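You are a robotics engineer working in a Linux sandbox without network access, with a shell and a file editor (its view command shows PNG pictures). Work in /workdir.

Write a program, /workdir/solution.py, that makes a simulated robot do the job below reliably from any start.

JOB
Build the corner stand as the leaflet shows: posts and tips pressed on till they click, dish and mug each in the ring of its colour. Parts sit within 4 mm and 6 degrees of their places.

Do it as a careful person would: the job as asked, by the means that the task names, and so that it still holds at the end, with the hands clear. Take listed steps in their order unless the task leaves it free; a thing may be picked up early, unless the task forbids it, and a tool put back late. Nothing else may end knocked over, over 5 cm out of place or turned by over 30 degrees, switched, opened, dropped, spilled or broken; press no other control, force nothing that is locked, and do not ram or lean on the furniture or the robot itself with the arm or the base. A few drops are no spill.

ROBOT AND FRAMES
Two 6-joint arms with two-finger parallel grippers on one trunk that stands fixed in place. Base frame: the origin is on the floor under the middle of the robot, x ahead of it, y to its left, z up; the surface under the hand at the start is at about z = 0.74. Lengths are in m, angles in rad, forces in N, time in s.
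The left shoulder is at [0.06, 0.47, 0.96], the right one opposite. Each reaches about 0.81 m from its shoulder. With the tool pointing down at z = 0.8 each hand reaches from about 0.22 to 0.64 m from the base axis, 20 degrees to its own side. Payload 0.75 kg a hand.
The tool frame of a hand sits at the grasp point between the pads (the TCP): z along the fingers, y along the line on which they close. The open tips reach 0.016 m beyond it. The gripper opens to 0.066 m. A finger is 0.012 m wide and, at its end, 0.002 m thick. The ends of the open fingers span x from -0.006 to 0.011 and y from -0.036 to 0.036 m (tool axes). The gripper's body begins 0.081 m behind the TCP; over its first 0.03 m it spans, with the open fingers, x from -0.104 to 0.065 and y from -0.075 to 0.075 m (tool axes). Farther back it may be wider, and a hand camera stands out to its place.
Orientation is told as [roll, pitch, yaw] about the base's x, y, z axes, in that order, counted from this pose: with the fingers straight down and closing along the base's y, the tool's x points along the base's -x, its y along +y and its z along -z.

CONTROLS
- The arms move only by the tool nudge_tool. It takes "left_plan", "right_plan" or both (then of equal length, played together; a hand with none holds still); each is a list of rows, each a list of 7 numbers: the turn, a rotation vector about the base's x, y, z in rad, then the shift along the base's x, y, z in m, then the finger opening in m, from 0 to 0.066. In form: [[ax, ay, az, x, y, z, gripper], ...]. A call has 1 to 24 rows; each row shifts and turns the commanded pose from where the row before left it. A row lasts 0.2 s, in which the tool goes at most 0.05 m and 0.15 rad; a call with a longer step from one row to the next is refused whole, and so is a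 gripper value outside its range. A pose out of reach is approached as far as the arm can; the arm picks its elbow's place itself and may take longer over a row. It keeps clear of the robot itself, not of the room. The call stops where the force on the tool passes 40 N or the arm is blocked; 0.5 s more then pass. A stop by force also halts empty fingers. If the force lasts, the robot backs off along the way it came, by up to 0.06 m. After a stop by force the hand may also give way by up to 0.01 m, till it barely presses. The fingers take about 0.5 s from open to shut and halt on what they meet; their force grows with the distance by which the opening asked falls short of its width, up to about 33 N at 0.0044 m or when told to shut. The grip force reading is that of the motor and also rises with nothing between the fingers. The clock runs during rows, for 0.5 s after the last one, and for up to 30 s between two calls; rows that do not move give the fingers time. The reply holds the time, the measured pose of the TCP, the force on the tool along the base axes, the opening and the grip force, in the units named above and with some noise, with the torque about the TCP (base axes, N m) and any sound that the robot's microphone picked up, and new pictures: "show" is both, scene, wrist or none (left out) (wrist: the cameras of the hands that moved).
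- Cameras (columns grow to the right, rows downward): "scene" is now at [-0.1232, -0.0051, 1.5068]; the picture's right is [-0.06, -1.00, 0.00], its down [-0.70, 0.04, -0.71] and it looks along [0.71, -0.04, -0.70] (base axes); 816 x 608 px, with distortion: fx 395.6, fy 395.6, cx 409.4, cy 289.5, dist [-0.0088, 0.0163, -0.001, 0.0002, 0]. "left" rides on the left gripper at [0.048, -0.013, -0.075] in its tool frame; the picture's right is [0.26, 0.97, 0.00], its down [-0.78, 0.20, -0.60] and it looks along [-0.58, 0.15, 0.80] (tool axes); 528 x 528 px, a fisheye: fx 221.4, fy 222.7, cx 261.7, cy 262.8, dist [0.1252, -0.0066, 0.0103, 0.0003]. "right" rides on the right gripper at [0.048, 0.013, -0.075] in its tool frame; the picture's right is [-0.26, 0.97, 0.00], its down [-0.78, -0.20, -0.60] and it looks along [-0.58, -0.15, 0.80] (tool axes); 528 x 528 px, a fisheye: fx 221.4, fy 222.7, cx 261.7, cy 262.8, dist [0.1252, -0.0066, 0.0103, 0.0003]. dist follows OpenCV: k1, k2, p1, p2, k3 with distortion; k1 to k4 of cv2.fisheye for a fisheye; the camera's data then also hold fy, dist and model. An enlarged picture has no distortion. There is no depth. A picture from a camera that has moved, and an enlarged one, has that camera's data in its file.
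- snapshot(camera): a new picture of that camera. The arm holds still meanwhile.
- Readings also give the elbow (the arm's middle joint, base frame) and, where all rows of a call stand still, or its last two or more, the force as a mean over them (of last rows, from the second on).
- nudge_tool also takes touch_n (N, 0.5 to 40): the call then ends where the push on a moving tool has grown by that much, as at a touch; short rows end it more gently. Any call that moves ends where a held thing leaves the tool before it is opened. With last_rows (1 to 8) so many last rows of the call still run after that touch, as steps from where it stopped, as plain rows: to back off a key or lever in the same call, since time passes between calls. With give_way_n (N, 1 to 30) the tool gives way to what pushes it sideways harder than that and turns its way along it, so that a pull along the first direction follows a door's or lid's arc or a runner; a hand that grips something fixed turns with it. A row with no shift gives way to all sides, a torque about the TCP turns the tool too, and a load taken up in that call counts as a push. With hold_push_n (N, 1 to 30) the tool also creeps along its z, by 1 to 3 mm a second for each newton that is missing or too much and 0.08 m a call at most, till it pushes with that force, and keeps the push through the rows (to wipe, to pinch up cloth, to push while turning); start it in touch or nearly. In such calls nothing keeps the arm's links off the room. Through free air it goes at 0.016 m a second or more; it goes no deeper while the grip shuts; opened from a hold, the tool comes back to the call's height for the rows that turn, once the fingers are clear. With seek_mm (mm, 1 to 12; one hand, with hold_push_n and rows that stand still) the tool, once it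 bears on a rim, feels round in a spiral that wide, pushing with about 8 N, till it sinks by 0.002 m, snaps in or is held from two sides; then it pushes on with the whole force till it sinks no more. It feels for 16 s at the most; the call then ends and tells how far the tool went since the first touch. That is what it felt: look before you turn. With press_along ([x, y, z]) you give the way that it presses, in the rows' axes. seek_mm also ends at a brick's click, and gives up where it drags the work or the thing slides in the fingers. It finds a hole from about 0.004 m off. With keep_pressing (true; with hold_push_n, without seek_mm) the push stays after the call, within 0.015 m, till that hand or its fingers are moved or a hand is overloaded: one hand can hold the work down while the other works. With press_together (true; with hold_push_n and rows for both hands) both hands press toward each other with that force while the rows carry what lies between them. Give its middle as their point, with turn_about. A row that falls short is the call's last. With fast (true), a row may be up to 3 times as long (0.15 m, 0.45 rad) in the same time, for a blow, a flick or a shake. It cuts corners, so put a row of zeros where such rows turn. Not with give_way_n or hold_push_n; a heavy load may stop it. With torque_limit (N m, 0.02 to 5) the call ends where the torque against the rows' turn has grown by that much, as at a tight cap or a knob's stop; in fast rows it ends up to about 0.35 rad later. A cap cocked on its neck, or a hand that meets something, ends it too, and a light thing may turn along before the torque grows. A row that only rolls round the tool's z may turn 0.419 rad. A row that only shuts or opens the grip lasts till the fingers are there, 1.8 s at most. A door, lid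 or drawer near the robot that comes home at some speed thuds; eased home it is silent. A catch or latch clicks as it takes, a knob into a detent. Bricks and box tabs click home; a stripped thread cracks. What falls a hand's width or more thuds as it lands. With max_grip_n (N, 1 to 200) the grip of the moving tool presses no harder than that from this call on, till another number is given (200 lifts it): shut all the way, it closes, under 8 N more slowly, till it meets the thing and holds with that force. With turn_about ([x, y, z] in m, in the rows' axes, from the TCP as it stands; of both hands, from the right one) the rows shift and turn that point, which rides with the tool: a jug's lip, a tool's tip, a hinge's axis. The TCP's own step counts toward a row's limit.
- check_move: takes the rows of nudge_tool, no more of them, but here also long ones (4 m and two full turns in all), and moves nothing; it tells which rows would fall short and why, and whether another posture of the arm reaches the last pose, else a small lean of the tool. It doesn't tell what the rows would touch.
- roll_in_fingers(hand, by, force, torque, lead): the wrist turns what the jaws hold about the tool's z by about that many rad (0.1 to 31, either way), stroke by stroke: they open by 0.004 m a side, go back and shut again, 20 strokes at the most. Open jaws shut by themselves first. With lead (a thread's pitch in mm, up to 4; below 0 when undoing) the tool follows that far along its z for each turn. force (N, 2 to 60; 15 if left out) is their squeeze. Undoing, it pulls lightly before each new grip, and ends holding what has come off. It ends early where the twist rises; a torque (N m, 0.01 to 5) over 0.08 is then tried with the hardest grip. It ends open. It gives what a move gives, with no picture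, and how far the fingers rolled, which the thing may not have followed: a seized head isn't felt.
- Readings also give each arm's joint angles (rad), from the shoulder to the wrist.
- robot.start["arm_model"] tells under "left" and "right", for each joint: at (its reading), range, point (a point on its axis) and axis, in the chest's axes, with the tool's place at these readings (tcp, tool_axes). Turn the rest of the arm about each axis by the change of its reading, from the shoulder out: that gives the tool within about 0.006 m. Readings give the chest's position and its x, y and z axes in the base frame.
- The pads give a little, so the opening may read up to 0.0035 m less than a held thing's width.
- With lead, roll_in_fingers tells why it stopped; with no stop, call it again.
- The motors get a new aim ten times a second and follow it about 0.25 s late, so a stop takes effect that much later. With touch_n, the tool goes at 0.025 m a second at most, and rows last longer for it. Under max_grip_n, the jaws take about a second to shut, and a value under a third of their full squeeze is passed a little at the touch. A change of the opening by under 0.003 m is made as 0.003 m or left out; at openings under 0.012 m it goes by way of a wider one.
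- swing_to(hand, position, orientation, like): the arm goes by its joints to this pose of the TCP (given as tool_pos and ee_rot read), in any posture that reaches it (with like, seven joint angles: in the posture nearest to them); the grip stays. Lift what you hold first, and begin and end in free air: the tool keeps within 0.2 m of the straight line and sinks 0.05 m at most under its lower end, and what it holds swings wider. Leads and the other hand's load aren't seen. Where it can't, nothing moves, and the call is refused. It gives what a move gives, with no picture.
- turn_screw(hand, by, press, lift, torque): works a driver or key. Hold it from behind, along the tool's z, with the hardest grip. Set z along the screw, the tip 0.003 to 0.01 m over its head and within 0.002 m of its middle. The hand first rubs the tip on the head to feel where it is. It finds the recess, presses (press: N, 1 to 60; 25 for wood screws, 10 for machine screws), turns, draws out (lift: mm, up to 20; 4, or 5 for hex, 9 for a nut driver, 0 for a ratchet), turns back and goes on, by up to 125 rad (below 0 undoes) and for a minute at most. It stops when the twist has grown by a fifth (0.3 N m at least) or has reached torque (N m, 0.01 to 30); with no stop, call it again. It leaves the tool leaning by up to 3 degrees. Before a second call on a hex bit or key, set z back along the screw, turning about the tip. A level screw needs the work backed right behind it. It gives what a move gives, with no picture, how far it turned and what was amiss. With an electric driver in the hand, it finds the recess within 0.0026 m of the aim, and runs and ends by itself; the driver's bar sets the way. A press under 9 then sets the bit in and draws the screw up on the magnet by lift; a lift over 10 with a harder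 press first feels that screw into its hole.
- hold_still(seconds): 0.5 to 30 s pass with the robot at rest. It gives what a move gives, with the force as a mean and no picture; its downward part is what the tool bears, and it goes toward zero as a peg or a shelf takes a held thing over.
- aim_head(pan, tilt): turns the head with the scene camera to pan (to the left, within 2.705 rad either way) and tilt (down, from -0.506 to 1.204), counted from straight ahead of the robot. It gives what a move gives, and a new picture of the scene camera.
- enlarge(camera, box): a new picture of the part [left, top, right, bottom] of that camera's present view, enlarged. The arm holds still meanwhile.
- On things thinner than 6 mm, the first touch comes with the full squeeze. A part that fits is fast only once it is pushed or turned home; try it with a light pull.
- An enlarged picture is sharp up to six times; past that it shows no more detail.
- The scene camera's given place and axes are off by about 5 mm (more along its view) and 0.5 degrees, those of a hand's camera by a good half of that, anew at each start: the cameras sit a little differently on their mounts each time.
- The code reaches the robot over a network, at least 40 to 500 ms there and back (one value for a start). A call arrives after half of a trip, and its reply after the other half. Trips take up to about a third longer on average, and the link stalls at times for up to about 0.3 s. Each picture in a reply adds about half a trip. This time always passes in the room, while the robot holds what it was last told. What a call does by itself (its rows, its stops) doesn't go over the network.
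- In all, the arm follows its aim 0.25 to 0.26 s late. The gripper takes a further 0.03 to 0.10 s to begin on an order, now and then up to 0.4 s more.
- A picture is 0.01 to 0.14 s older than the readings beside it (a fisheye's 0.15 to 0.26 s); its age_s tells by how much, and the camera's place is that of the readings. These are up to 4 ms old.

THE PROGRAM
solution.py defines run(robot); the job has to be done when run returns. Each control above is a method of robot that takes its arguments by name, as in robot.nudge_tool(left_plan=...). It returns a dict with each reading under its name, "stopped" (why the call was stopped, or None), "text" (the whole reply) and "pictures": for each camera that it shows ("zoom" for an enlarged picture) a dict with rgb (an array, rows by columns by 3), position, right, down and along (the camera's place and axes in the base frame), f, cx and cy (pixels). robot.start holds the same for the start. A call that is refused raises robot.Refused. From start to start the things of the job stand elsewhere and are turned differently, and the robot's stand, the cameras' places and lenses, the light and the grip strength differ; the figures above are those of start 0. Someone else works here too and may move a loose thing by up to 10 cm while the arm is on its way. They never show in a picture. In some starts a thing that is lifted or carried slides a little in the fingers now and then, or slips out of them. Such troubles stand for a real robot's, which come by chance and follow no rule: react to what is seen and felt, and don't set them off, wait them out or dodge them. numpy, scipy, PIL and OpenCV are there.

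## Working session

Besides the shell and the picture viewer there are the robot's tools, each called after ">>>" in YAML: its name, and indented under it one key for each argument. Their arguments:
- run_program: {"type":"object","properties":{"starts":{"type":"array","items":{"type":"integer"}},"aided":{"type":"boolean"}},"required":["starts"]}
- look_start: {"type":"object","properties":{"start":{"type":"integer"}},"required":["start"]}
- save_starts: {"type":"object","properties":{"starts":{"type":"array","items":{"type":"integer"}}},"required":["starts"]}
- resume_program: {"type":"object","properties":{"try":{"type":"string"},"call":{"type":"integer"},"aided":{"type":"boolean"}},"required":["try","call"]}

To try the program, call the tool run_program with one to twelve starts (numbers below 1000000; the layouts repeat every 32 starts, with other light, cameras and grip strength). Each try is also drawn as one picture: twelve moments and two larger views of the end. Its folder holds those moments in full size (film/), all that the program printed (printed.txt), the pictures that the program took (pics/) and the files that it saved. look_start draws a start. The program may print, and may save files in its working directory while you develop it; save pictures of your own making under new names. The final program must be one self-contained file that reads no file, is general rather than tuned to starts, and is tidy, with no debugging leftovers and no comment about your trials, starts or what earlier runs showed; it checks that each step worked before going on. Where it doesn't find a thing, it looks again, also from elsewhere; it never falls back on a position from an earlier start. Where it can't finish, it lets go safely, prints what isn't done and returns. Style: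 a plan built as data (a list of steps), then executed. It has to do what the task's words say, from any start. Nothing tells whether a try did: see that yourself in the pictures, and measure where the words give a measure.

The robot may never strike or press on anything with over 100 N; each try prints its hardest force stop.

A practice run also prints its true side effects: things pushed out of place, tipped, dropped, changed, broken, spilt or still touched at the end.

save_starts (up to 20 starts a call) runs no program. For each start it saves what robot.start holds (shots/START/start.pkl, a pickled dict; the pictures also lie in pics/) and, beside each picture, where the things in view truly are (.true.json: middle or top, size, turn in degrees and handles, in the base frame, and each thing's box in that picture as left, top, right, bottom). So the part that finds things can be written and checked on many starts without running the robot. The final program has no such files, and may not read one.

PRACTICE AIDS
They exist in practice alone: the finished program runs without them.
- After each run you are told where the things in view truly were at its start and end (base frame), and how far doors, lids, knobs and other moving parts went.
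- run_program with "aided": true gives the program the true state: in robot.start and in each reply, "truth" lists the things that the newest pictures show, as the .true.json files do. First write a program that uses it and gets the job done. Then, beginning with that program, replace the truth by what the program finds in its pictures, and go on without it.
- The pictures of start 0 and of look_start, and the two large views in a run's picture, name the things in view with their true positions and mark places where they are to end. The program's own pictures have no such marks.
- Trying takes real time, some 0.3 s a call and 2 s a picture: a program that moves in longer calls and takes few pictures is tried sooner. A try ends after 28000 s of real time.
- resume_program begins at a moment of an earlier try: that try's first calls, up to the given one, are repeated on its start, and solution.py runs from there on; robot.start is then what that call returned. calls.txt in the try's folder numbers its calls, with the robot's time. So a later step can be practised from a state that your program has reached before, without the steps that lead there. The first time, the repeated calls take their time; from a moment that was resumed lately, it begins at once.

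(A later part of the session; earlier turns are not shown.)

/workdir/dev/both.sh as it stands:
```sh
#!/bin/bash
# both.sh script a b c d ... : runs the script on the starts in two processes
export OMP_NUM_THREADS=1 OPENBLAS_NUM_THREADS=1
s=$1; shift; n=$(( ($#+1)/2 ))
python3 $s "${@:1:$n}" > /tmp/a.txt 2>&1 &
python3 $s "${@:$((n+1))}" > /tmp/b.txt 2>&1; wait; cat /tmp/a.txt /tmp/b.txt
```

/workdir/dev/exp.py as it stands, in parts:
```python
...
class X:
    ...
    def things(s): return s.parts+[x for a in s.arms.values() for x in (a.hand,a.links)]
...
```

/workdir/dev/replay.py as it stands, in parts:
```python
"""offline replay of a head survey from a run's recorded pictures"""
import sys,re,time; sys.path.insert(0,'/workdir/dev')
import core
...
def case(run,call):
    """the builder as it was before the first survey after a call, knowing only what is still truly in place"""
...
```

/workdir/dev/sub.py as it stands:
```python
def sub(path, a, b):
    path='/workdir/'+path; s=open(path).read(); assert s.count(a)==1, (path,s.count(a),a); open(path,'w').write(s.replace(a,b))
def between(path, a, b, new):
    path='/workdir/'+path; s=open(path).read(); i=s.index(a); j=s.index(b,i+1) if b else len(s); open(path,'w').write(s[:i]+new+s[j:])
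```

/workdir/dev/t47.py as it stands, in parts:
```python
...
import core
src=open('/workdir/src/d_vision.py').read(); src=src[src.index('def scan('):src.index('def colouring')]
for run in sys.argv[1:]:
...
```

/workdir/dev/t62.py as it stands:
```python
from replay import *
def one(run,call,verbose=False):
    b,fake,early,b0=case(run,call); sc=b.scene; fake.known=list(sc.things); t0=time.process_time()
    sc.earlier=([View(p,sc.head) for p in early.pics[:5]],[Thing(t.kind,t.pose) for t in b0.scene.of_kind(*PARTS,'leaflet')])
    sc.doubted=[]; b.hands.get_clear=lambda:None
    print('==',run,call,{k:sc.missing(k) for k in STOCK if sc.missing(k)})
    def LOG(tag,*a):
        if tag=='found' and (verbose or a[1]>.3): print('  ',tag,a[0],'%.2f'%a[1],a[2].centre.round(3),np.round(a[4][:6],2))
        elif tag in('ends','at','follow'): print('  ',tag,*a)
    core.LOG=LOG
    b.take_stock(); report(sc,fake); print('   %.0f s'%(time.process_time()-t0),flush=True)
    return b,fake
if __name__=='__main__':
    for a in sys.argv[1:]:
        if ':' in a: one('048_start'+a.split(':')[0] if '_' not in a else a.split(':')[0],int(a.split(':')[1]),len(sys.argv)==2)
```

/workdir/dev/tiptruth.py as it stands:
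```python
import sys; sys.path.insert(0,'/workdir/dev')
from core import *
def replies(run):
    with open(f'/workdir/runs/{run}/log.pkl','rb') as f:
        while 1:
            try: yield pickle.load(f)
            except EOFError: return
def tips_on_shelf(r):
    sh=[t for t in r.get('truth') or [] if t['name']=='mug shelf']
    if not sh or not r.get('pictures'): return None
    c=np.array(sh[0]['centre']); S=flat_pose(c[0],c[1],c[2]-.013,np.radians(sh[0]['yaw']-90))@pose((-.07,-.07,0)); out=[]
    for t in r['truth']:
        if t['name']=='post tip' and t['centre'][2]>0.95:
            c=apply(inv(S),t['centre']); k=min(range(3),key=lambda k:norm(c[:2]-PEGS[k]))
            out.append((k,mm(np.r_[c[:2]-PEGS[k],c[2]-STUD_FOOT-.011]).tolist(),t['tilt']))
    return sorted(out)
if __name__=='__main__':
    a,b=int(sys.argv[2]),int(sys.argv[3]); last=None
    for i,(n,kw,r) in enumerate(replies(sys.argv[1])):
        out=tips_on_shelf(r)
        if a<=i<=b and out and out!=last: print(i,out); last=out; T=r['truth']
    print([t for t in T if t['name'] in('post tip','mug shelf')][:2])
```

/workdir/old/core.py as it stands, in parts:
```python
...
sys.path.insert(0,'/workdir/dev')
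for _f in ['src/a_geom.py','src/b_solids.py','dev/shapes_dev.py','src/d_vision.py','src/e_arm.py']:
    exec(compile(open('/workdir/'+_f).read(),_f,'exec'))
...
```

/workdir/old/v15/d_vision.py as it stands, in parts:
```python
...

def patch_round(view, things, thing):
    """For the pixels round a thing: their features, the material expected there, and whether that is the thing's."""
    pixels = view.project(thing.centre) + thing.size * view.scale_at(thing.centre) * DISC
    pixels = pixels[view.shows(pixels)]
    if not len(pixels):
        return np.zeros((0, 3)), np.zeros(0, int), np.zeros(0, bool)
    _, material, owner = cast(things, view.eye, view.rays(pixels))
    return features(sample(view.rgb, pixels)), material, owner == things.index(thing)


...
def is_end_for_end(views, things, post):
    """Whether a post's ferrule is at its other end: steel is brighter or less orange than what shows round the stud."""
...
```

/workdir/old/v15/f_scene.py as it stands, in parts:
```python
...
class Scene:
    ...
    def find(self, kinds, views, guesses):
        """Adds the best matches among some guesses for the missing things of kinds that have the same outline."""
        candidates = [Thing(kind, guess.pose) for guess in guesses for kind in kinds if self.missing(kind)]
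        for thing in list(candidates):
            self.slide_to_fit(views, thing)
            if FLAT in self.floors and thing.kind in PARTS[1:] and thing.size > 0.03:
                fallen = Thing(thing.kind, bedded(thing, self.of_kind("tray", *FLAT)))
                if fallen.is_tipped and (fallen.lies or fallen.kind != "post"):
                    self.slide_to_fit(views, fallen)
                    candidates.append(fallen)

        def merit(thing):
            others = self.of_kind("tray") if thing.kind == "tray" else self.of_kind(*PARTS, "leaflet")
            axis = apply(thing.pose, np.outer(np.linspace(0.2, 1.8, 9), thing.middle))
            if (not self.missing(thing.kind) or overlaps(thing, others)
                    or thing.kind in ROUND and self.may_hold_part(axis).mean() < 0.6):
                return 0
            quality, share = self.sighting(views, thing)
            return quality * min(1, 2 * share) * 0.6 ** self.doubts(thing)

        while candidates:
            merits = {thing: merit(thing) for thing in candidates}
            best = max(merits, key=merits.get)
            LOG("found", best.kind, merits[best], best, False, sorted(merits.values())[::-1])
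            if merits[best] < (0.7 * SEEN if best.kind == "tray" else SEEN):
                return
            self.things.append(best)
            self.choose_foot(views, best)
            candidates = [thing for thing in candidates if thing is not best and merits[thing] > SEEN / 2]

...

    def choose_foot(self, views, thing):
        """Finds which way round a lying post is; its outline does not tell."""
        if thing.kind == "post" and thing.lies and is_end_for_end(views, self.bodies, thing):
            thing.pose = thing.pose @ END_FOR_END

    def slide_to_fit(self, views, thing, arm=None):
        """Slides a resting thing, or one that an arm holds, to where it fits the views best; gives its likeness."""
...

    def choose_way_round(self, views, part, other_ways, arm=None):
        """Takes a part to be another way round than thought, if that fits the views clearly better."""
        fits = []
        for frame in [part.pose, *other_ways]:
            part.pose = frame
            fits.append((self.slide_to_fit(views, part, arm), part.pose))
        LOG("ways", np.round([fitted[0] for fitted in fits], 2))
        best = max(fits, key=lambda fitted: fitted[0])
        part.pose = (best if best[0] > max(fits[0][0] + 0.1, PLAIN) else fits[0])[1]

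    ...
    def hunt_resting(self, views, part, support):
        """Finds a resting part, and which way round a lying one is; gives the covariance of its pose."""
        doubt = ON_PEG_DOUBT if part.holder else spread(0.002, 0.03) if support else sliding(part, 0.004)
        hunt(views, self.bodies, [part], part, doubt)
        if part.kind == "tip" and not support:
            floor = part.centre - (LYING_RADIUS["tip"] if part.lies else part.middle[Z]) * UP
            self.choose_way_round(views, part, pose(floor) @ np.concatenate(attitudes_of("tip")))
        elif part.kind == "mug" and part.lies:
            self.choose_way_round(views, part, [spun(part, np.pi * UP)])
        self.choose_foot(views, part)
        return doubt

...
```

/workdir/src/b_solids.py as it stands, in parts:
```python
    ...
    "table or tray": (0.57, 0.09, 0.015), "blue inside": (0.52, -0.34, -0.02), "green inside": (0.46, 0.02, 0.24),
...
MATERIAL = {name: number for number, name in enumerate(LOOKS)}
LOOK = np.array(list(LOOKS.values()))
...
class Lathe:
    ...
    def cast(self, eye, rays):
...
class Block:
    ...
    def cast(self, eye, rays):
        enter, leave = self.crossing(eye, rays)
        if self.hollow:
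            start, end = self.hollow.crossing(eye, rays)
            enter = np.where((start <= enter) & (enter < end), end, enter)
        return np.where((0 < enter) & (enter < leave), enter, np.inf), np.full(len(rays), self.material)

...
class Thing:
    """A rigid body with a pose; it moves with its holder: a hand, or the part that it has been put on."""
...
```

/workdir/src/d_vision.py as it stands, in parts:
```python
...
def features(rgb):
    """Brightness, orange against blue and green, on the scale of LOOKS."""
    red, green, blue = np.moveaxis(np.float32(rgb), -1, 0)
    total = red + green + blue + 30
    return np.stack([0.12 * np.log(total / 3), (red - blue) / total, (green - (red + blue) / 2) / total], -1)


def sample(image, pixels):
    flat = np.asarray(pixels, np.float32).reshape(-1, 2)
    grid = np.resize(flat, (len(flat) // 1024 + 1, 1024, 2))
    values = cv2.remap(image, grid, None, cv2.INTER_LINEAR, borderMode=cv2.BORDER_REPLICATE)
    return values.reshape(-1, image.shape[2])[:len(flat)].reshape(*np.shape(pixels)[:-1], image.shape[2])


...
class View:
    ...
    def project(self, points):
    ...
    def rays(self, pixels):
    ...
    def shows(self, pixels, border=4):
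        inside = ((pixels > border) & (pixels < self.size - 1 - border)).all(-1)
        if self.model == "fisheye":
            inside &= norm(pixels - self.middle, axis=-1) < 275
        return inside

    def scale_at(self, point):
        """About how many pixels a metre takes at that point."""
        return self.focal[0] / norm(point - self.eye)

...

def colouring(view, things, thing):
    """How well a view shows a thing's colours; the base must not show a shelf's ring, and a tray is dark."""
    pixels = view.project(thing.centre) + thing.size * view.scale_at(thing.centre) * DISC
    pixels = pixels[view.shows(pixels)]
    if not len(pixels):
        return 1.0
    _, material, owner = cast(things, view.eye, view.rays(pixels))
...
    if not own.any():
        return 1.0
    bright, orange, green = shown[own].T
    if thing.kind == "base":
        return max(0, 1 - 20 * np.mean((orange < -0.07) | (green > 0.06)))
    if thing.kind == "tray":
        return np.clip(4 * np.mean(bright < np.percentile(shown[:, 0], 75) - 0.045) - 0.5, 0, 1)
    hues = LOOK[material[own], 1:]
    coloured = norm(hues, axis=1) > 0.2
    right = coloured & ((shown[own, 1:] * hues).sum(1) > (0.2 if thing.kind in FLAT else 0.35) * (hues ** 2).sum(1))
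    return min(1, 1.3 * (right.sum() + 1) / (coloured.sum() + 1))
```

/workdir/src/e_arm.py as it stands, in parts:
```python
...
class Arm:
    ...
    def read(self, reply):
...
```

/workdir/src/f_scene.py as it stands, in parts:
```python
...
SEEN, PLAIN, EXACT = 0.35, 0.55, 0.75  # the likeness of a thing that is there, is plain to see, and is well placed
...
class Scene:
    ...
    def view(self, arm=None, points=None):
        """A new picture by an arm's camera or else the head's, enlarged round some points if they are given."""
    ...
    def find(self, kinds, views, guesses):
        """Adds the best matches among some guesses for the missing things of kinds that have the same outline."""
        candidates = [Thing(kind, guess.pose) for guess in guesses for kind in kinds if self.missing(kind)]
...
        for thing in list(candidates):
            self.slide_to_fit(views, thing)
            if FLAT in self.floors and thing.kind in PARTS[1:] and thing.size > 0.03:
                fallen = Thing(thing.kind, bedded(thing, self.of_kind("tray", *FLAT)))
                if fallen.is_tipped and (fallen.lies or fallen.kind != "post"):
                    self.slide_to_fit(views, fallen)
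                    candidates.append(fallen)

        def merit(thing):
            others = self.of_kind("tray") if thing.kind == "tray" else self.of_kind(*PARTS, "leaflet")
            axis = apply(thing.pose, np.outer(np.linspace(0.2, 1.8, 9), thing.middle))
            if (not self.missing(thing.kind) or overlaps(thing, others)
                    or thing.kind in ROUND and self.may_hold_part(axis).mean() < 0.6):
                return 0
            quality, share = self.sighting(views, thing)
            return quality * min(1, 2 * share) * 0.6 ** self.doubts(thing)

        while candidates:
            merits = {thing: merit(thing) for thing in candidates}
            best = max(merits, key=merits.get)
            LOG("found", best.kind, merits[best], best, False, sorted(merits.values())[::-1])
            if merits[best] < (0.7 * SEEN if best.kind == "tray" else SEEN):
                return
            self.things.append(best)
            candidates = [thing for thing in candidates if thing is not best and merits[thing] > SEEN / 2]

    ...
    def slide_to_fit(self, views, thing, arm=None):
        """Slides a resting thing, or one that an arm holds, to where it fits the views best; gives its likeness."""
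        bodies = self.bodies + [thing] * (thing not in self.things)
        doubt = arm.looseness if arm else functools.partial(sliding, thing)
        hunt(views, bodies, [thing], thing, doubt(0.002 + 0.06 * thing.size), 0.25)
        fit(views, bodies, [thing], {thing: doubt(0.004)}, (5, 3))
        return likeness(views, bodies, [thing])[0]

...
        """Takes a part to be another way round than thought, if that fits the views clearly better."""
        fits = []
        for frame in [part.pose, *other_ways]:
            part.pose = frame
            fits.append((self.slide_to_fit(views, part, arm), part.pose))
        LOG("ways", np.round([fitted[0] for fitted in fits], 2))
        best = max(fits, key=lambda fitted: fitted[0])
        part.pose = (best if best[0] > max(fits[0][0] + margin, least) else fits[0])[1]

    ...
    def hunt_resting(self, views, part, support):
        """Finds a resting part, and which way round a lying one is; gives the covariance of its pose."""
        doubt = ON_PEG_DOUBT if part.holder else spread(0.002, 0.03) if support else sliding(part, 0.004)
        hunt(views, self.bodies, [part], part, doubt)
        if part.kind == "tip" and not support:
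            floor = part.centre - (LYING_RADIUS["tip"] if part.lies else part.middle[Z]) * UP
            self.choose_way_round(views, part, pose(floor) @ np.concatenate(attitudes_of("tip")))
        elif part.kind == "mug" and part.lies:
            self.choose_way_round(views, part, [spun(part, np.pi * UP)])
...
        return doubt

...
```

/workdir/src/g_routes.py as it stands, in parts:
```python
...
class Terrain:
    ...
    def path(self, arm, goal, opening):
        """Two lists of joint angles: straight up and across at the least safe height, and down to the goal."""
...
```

```bash
cd /workdir; cat > /tmp/e.py <<'EOF'
import sys; sys.path.insert(0,'/workdir/dev')
from sub import *
sub('src/b_solids.py','''"lit bamboo": (0.675, 0.2, 0.025), "lit steel": (np.nan, 0.04, 0.0)}''','''"lit bamboo": (0.66, 0.21, 0.03), "lit steel": (0.61, 0.09, 0.0)}''')
s=open('src/d_vision.py').read()
s=s[:s.index('def patch_round')]+'''def colouring(view, things, thing):
    """How well a view shows a thing's colours; the base must not show a shelf's ring, and a tray is dark."""
    pixels = view.project(thing.centre) + thing.size * view.scale_at(thing.centre) * DISC
    pixels = pixels[view.shows(pixels)]
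    if not len(pixels):
        return 1.0
    _, material, owner = cast(things, view.eye, view.rays(pixels))
    shown, own = features(sample(view.rgb, pixels)), owner == things.index(thing)
    if not own.any():
        return 1.0
    bright, orange, green = shown[own].T
    if thing.kind == "base":
        return max(0, 1 - 20 * np.mean((orange < -0.07) | (green > 0.06)))
    if thing.kind == "tray":
        return np.clip(4 * np.mean(bright < np.percentile(shown[:, 0], 75) - 0.045) - 0.5, 0, 1)
    hues = LOOK[material[own], 1:]
    coloured = norm(hues, axis=1) > 0.2
    right = coloured & ((shown[own, 1:] * hues).sum(1) > (0.2 if thing.kind in FLAT else 0.35) * (hues ** 2).sum(1))
    return min(1, 1.3 * (right.sum() + 1) / (coloured.sum() + 1))
'''
open('src/d_vision.py','w').write(s)
sub('src/f_scene.py','''    def choose_foot(self, views, thing):
        """Finds which way round a lying post is; its outline does not tell."""
        if thing.kind == "post" and thing.lies and is_end_for_end(views, self.bodies, thing):
            thing.pose = thing.pose @ END_FOR_END

''','')
sub('src/f_scene.py','''            self.choose_foot(views, best)
''','')
sub('src/f_scene.py','''        self.choose_foot(views, part)
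''','''        elif part.kind == "post" and part.lies:
            self.choose_way_round(views, part, [part.pose @ END_FOR_END], margin=0, least=SEEN)
''')
sub('src/f_scene.py','''    def choose_way_round(self, views, part, other_ways, arm=None):''','''    def choose_way_round(self, views, part, other_ways, arm=None, margin=0.1, least=PLAIN):''')
sub('src/f_scene.py','''max(fits[0][0] + 0.1, PLAIN)''','''max(fits[0][0] + margin, least)''')
sub('src/f_scene.py','''        for thing in list(candidates):
            self.slide_to_fit(views, thing)
            if FLAT''','''        candidates += [Thing("post", thing.pose @ END_FOR_END) for thing in candidates if thing.kind == "post" and thing.lies]
        for thing in list(candidates):
            self.slide_to_fit(views, thing)
            if FLAT''')
EOF
python3 /tmp/e.py; grep -n "patch_round\|is_end_for_end\|choose_foot" src/*.py; time bash dev/both.sh dev/t62.py 4011:404 4021:110 4011:111 4025:476 4001:61 4014:116 4004:294 4018:152 | grep -v "found .* 0.[6-9]\|axis \[[-0. ]*1.\]" | cut -c1-170
```

```text
== 048_start4011 404 {'post': 2}
   at post -0.01 0.99 [-1.6 -2.9 -6.9  2.2 -3.3  1.6]
   NEW post [ 0.476 -0.158  0.754] axis [-0.78 -0.63 -0.  ] holder None err [ 0.3 -1.1  0. ] (90, -51.0)
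   NEW post [ 0.53  -0.188  0.754] axis [ 0.9   0.43 -0.  ] holder None err [ 0.1 -0.8  0. ] (90, 116.0)
   missing {}
   17 s
== 048_start4021 110 {'post': 1}
   at post -0.03 0.99 [-1.5 -2.7 -6.8  1.4  0.5 -0.2]
   NEW post [0.425 0.027 0.749] axis [ 0.7  -0.71  0.  ] holder None err [-1.7  1.7 -0. ] (90, 44.0)
   missing {}
   14 s
== 048_start4011 111 {'post': 1}
   at post -0.02 0.99 [-1.9 -2.8 -7.2  2.3  0.2  0.5]
   NEW post [ 0.485 -0.166  0.754] axis [-0.78 -0.63  0.  ] holder None err [ 0.1 -1.1  0. ] (90, -51.0)
   missing {}
   14 s
== 048_start4025 476 {'mug shelf': 1}
   at mug shelf -0.0 0.64 [-0.1 -0.5  1.9 -1.5  0.5  1.1]
   missing {'mug shelf': 1}
   7 s
== 048_start4001 61 {'soap shelf': 1, 'mug shelf': 1, 'post': 6, 'mug': 1, 'dish': 1, 'tip': 3}
   at post 0.0 1.0 [ -2.2   2.8 -12.3  -2.   -2.7   0.2]
   NEW post [ 0.43  -0.062  0.753] axis [ 0.03  0.98 -0.21] holder None err [ 2.3 -0.5 -3.4] (101, 14.0)
   missing {}
   43 s
== 048_start4014 116 {'post': 1}
   at post -0.04 1.01 [-0.9  3.7 -8.3 -2.6 -2.7  0.2]
   NEW post [ 0.426 -0.068  0.749] axis [-0.15  0.99  0.  ] holder None err [-1.5 -0.8  0. ] (90, 11.0)
   missing {}
   14 s
== 048_start4004 294 {'soap shelf': 1}
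   at soap shelf 0.0 0.87 [-0.  -1.4 -3.5  5.8  3.3  4.1]
   NEW soap shelf [0.443 0.284 0.769] axis [0.03 0.13 0.99] holder None err [0.2 0.4 1.1] (8, -104.0)
   missing {}
   9 s
== 048_start4018 152 {'post': 1}
   at post 0.84 0.94 [-1.2 -0.4  4.3 -0.  -0.8 -1.5]
   NEW post [0.44  0.053 0.811] axis [-0.01  0.    1.  ] holder base err [-2.6 -0.6  3.3] (0, -150.0)
   missing {}
   2 s
real	1m8.946s
user	1m59.269s
sys	0m1.053s
```

```bash
cd /workdir/dev; (python3 t62.py 4021:110 > /tmp/1.txt &  python3 t62.py 4025:476 > /tmp/2.txt; wait); cat /tmp/1.txt /tmp/2.txt; cat > t73.py <<'EOF'
from replay import *
b,fake,early,b0=case('048_start4025',476)
print([ (u['name'],np.round(u['centre'],3),u['tilt'],u['yaw']) for u in fake.truth if 'shelf' in u['name'] or 'base' in u['name']], len(fake.pics))
cv2.imwrite('/workdir/pics/t.png',cv2.resize(fake.pics[0]['rgb'][100:500,100:700],None,fx=1.6,fy=1.6)[...,::-1])
EOF
python3 t73.py; grep -n "found mug shelf" ../runs/048_start4025/dev.log | cut -c1-200 | tail -8
```

```text
== 048_start4021 110 {'post': 1}
   at post -0.03 0.99 [-1.5 -2.7 -6.8  1.4  0.5 -0.2]
   found post 0.00 [ 0.44  -0.066  0.787] [0 0 0 0 0 0]
   found post 0.38 [0.425 0.027 0.749] [0.38 0.   0.   0.   0.   0.  ]
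   NEW post [0.425 0.027 0.749] axis [ 0.7  -0.71  0.  ] holder None err [-1.7  1.7 -0. ] (90, 44.0)
   missing {}
   17 s
== 048_start4025 476 {'mug shelf': 1}
   at mug shelf -0.0 0.64 [-0.1 -0.5  1.9 -1.5  0.5  1.1]
   found mug shelf 0.01 [ 0.525 -0.037  0.758] [0.01 0.01 0.01 0.01 0.01 0.  ]
   missing {'mug shelf': 1}
   8 s
[('marble stand base', array([0.413, 0.17 , 0.756]), 0, -101.0), ('soap shelf', array([0.412, 0.17 , 0.86 ]), 0, -101.0), ('mug shelf', array([0.453, 0.305, 0.756]), 3, -99.0), ('black shelf tray', array([0.439, 0.396, 0.745]), 0, -93.0)] 5
9: 14  142 found mug shelf 0.96 [0.534 0.398 0.758] axis [0. 0. 1.] [10.5  5.2  0. ]
191:510 1550 found mug shelf 0.90 [0.46  0.311 0.764] axis [-0.  0.  1.] [6.8 6.2 8. ]
```

View /workdir/pics/t.png

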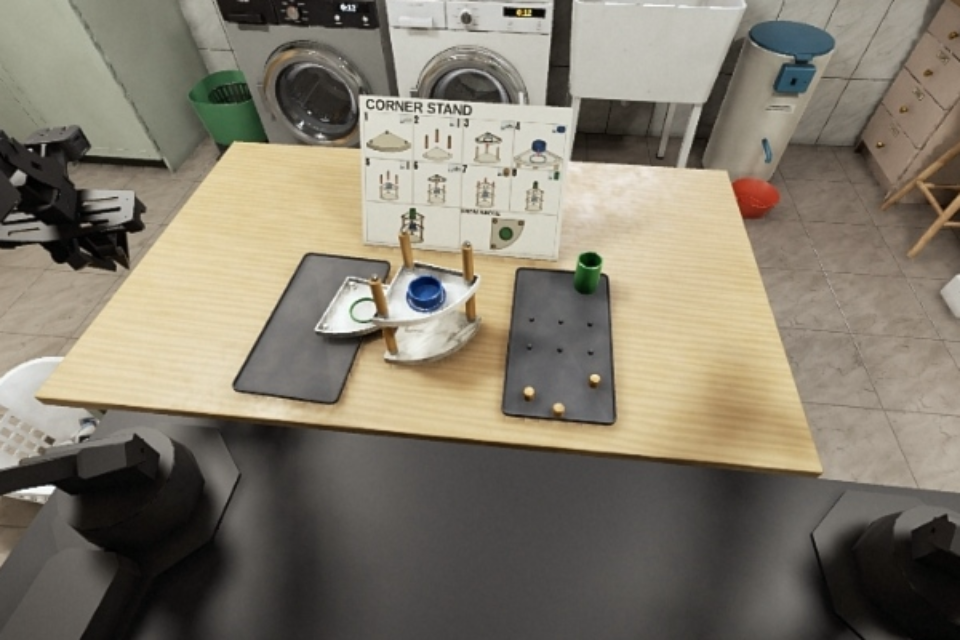

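```bash
cd /workdir; sed -i 's/self.may_hold_part(axis).mean() < 0.6/self.may_hold_part(axis).mean() < 0.3/' src/f_scene.py; cd dev;  (python3 t62.py 4021:110 > /tmp/1.txt &  python3 t62.py 4008:635 > /tmp/2.txt; wait); cat /tmp/1.txt /tmp/2.txt | cut -c1-150; cd ..; ls runs | grep -c .; time bash dev/both.sh dev/t21.py 047_start1019 047_start2019 047_start2030 047_start2078 040_start2047 040_start2027 2>&1 | cut -c1-260
```

```text
== 048_start4021 110 {'post': 1}
   at post -0.03 0.99 [-1.5 -2.7 -6.8  1.4  0.5 -0.2]
   found post 0.17 [0.561 0.207 0.787] [ 0.17  0.    0.    0.   -0.   -0.  ]
   found post 0.47 [0.427 0.025 0.749] [0.47 0.38 0.   0.   0.   0.  ]
   found post 0.00 [0.425 0.027 0.749] [0]
   NEW post [0.427 0.025 0.749] axis [-0.7   0.71 -0.  ] holder None err [ 0.7 -0.9 -0. ] (90, 44.0)
   missing {}
   17 s
== 048_start4008 635 {'tip': 2}
   at tip 0.0 0.89 [-0.4 -4.3  4.5  3.2  0.9 -0.2]
   found tip 0.71 [ 0.462 -0.081  0.75 ] [0.71 0.67 0.53 0.5  0.29 0.22]
   found tip 0.00 [ 0.464 -0.084  0.75 ] [0 0 0 0 0]
   found tip 0.17 [ 0.458 -0.103  0.751] [0.17 0.14 0.07 0.   0.   0.  ]
   NEW tip [ 0.462 -0.081  0.75 ] axis [-0.62  0.78  0.  ] holder None err [-1.3  3.3  0.5] (84, -146.0)
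   missing {'tip': 1}
   24 s
147
047_start1019 48s tray 8400.86 6600.60 | leaf 0.94 | base 0.92 | mug  0.91(-0,3) | soap 0.72(-2,2) | post 0.67 0.65 0.70 0.65 0.74 0.64 | mug 0.89 | dish 0.84 | tip 0.70 0.66 0.58 
047_start2019 51s tray 8700.58 6300.34 | leaf 0.82 | base 0.88 | mug  0.74(1,3) | soap 0.69(-1,3) | post 0.78 0.72 0.83 0.70 0.66 0.73 | mug 0.82 | dish 0.89 | tip 0.83 0.72 0.67 
047_start2030 50s tray 9700.83 9500.79 | leaf 0.98 | soap 0.98 | mug  0.95 | base 0.92 | post 0.85 0.83 0.79 0.75 0.75 0.72 | mug 0.90 | dish 0.83 | tip 0.80 0.78 0.77 
047_start2078 48s tray 8300.77 8200.56 | leaf 0.81 | soap 0.97(5,2) | mug  0.95(5,1) | base 0.87(3,0) | post 0.74 0.73 0.70 0.77 0.68 0.78 | mug 0.89 | dish 0.69 | tip 0.84 0.84 0.73(-4,-1) 
040_start2047 50s tray 8600.60 7600.49 | leaf 0.78 | mug  0.89(-4,2) | soap 0.84(-4,1) | base 0.52 | post 0.84 0.82 0.76 0.80 0.72 0.72 | mug 0.78 | dish 0.68 | tip 0.84 0.83 0.57(-6,-3) 
040_start2027 45s tray 9200.72 8400.69 | leaf 0.80 | soap 0.98 | mug  0.91 | base 0.88 | post 0.86 0.80 0.78 0.81 0.76 0.72 | mug 0.90 | dish 0.80 | tip 0.83 0.78 0.77 
real	2m29.972s
user	4m47.938s
sys	0m2.238s
```

```bash
cd /workdir; cat > /tmp/e.py <<'EOF'
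import sys; sys.path.insert(0,'/workdir/dev')
from sub import *
sub('src/f_scene.py','''        candidates += [Thing("post", thing.pose @ END_FOR_END) for thing in candidates if thing.kind == "post" and thing.lies]
''','''        candidates += [Thing("post", thing.pose @ END_FOR_END) for thing in candidates
                       if thing.kind == "post" and thing.lies]
''')
EOF
python3 /tmp/e.py; cat dev/build.py; python3 dev/build.py; wc dev/final.py; awk 'length>120{print FILENAME": "FNR": "length}' dev/final.py; grep -n "LOG\|mm(" dev/final.py; python3 -m pyflakes dev/final.py 2>&1 | head; sed -n 1,125p dev/final.py
```

```text
"""src/*.py -> dev/final.py without the development hooks."""
import ast,glob,re,sys,collections
text=''.join(open(f).read() for f in sorted(glob.glob('/workdir/src/*.py')))
lines=text.split('\n'); drop=set()
for n in ast.walk(ast.parse(text)):
    if isinstance(n,ast.Expr) and isinstance(n.value,ast.Call) and getattr(n.value.func,'id','')=='LOG': drop|=set(range(n.lineno-1,n.end_lineno))
text='\n'.join(l for i,l in enumerate(lines) if i not in drop)
assert text.count(' and self.arms:')==1; text=text.replace(' and self.arms:',':')
text=re.sub(r'\n{4,}','\n\n\n',text).rstrip()+'\n'
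tree=ast.parse(text); assert 'LOG' not in text
used=collections.Counter(re.findall(r'[A-Za-z_]\w*',text))
for n in ast.walk(tree):
    names=[]
    if isinstance(n,(ast.FunctionDef,ast.ClassDef)): names=[n.name]
    elif isinstance(n,ast.Name) and isinstance(n.ctx,ast.Store): names=[n.id]
    elif isinstance(n,ast.Attribute) and isinstance(n.ctx,ast.Store): names=[n.attr]
    elif isinstance(n,(ast.Import,ast.ImportFrom)): names=[(a.asname or a.name).split('.')[0] for a in n.names]
    for name in names:
        if used[name]<2 and not name.startswith('__') and name not in('run','_'): print('unused',name)
for f in ast.walk(tree):
    if isinstance(f,ast.FunctionDef):
        loads={n.id for n in ast.walk(f) if isinstance(n,ast.Name) and isinstance(n.ctx,ast.Load)}
        for name in {n.id for n in ast.walk(f) if isinstance(n,ast.Name) and isinstance(n.ctx,ast.Store)}|{a.arg for a in f.args.args}:
            if name not in loads and name not in('_','self'): print('unused local',f.name,name)
open('/workdir/dev/final.py','w').write(text)
L=text.split('\n'); print(len(L),'lines; longest',max(map(len,L)),'; over 120:',sum(len(l)>120 for l in L))
exec(compile(text,'final','exec'),{'__name__':'final'})
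unused local edges eye
2176 lines; longest 120 ; over 120: 0
  2175  12680 109549 dev/final.py
python3.13: No module named pyflakes
"""Builds the corner stand as its leaflet shows.

The job is a list of steps (leaflet_plan) that a Builder carries out in order. Every thing is found by laying a
model of its edges on the pictures; the same pictures show where the soft arms truly are. After each move the
program checks what came of it, and where something is amiss it looks over the table again and plans anew.
"""

import collections
import contextlib
import functools
import itertools
from typing import NamedTuple

import cv2
import numpy as np
from scipy.linalg import block_diag
from scipy.ndimage import gaussian_filter1d
from scipy.spatial import ConvexHull
from scipy.spatial.transform import Rotation


class Trouble(Exception):
    """A step did not go as planned."""


# ----------------------------------------------------------------------------
# Poses (4 x 4 matrices in the base frame)
# ----------------------------------------------------------------------------

X, Y, Z = range(3)
UP = np.array([0.0, 0.0, 1.0])
CUBE = np.array(list(itertools.product((-1, 1), repeat=3)))
DISC = np.mgrid[-1:1:51j, -1:1:51j].reshape(2, -1).T
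inv, norm = np.linalg.inv, np.linalg.norm


def turn(vector):
    return cv2.Rodrigues(np.array(vector, float))[0]


def pose(position=(0, 0, 0), axes=np.eye(3)):
    frames = np.zeros(np.shape(position)[:-1] + (4, 4)) + np.eye(4)
    frames[..., :3, :3], frames[..., :3, 3] = axes, position
    return frames


def about(axis, angles):
    """Turns about the X, Y or Z axis."""
    frames = np.zeros(np.shape(angles) + (4, 4)) + np.eye(4)
    a, b = (axis + 1) % 3, (axis + 2) % 3
    frames[..., a, a] = frames[..., b, b] = np.cos(angles)
    frames[..., b, a], frames[..., a, b] = np.sin(angles), -np.sin(angles)
    return frames


def all_round(count):
    return about(Z, np.arange(count) * 2 * np.pi / count)


def raised(frames, height):
    return pose(np.multiply.outer(height, UP)) @ frames


def apply(frames, points):
    points = np.asarray(points, float)
    if frames.ndim == 2:
        return points @ frames[:3, :3].T + frames[:3, 3]
    return points @ np.swapaxes(frames[:, :3, :3], 1, 2) + frames[:, None, :3, 3]


def twisted(frame, twist):
    """The frame shifted by twist[:3] and turned by twist[3:] about its origin."""
    return pose(frame[:3, 3] + twist[:3], turn(twist[3:]) @ frame[:3, :3])


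def twist_between(start, goal):
    return np.r_[goal[:3, 3] - start[:3, 3], Rotation.from_matrix(goal[:3, :3] @ start[:3, :3].T).as_rotvec()]


def unit(vectors):
    vectors = np.asarray(vectors, float)
    return vectors / np.maximum(norm(vectors, axis=-1, keepdims=True), 1e-12)


def swing(a, b):
    """The shortest turn that takes direction a to direction b."""
    axis = np.cross(a, b)
    return turn(unit(axis) * np.arctan2(norm(axis), np.dot(a, b)))


def spread(shift, tilt, height=None, yaw=None):
    """The covariance of a twist."""
    return np.diag(np.array([shift, shift, shift if height is None else height,
                             tilt, tilt, tilt if yaw is None else yaw]) ** 2)


# ----------------------------------------------------------------------------
# Solids: they cast rays, give their edges and tell how near a point is
# ----------------------------------------------------------------------------

# How each material looks: brightness (steel has none of its own), orange against blue, green.
LOOKS = {
    "table": (0.62, 0.18, 0.03), "tray": (0.52, 0.0, 0.0), "marble": (0.63, 0.02, 0.0),
    "white": (0.65, 0.01, 0.0), "bamboo": (0.57, 0.32, 0.02), "end grain": (0.6, 0.25, 0.02),
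    "steel": (np.nan, 0.02, 0.0), "mirrored bamboo": (0.51, 0.26, 0.02), "hole": (0.45, 0.0, 0.0),
    "blue": (0.58, -0.33, -0.02), "green": (0.55, 0.02, 0.26),
    "robot": (0.42, 0.0, 0.0), "finger": (0.45, 0.04, 0.0), "paper": (0.63, 0.04, 0.01), "room": (0.60, 0.04, 0.0),
    "table or tray": (0.57, 0.09, 0.015), "blue inside": (0.52, -0.34, -0.02), "green inside": (0.46, 0.02, 0.24),
    "lit bamboo": (0.66, 0.21, 0.03), "lit steel": (0.61, 0.09, 0.0)}
MATERIAL = {name: number for number, name in enumerate(LOOKS)}
LOOK = np.array(list(LOOKS.values()))
WOODEN = np.isin(list(LOOKS), ("table", "bamboo", "end grain"))
LIT = {"bamboo": "lit bamboo", "end grain": "lit bamboo", "steel": "lit steel", "mirrored bamboo": "lit steel"}
AS_LIT = np.array([MATERIAL[LIT.get(name, name)] for name in LOOKS])  # for a lying post, which faces the lamps
# Materials whose look varies, and the only ones against which their edges can be relied on.
FICKLE = {"robot": (), "room": ("blue", "green"), "steel": ("bamboo", "end grain", "mirrored bamboo")}


class Lathe:
    """A body of revolution about an upright axis; the profile lists (radius, height, material)."""

    def __init__(self, profile, centre=(0.0, 0.0)):
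        self.centre = np.array([*centre, 0.0])
        self.r, self.z = np.array([p[:2] for p in profile], float).T
        self.materials = [MATERIAL[p[2]] for p in profile[1:]]
```

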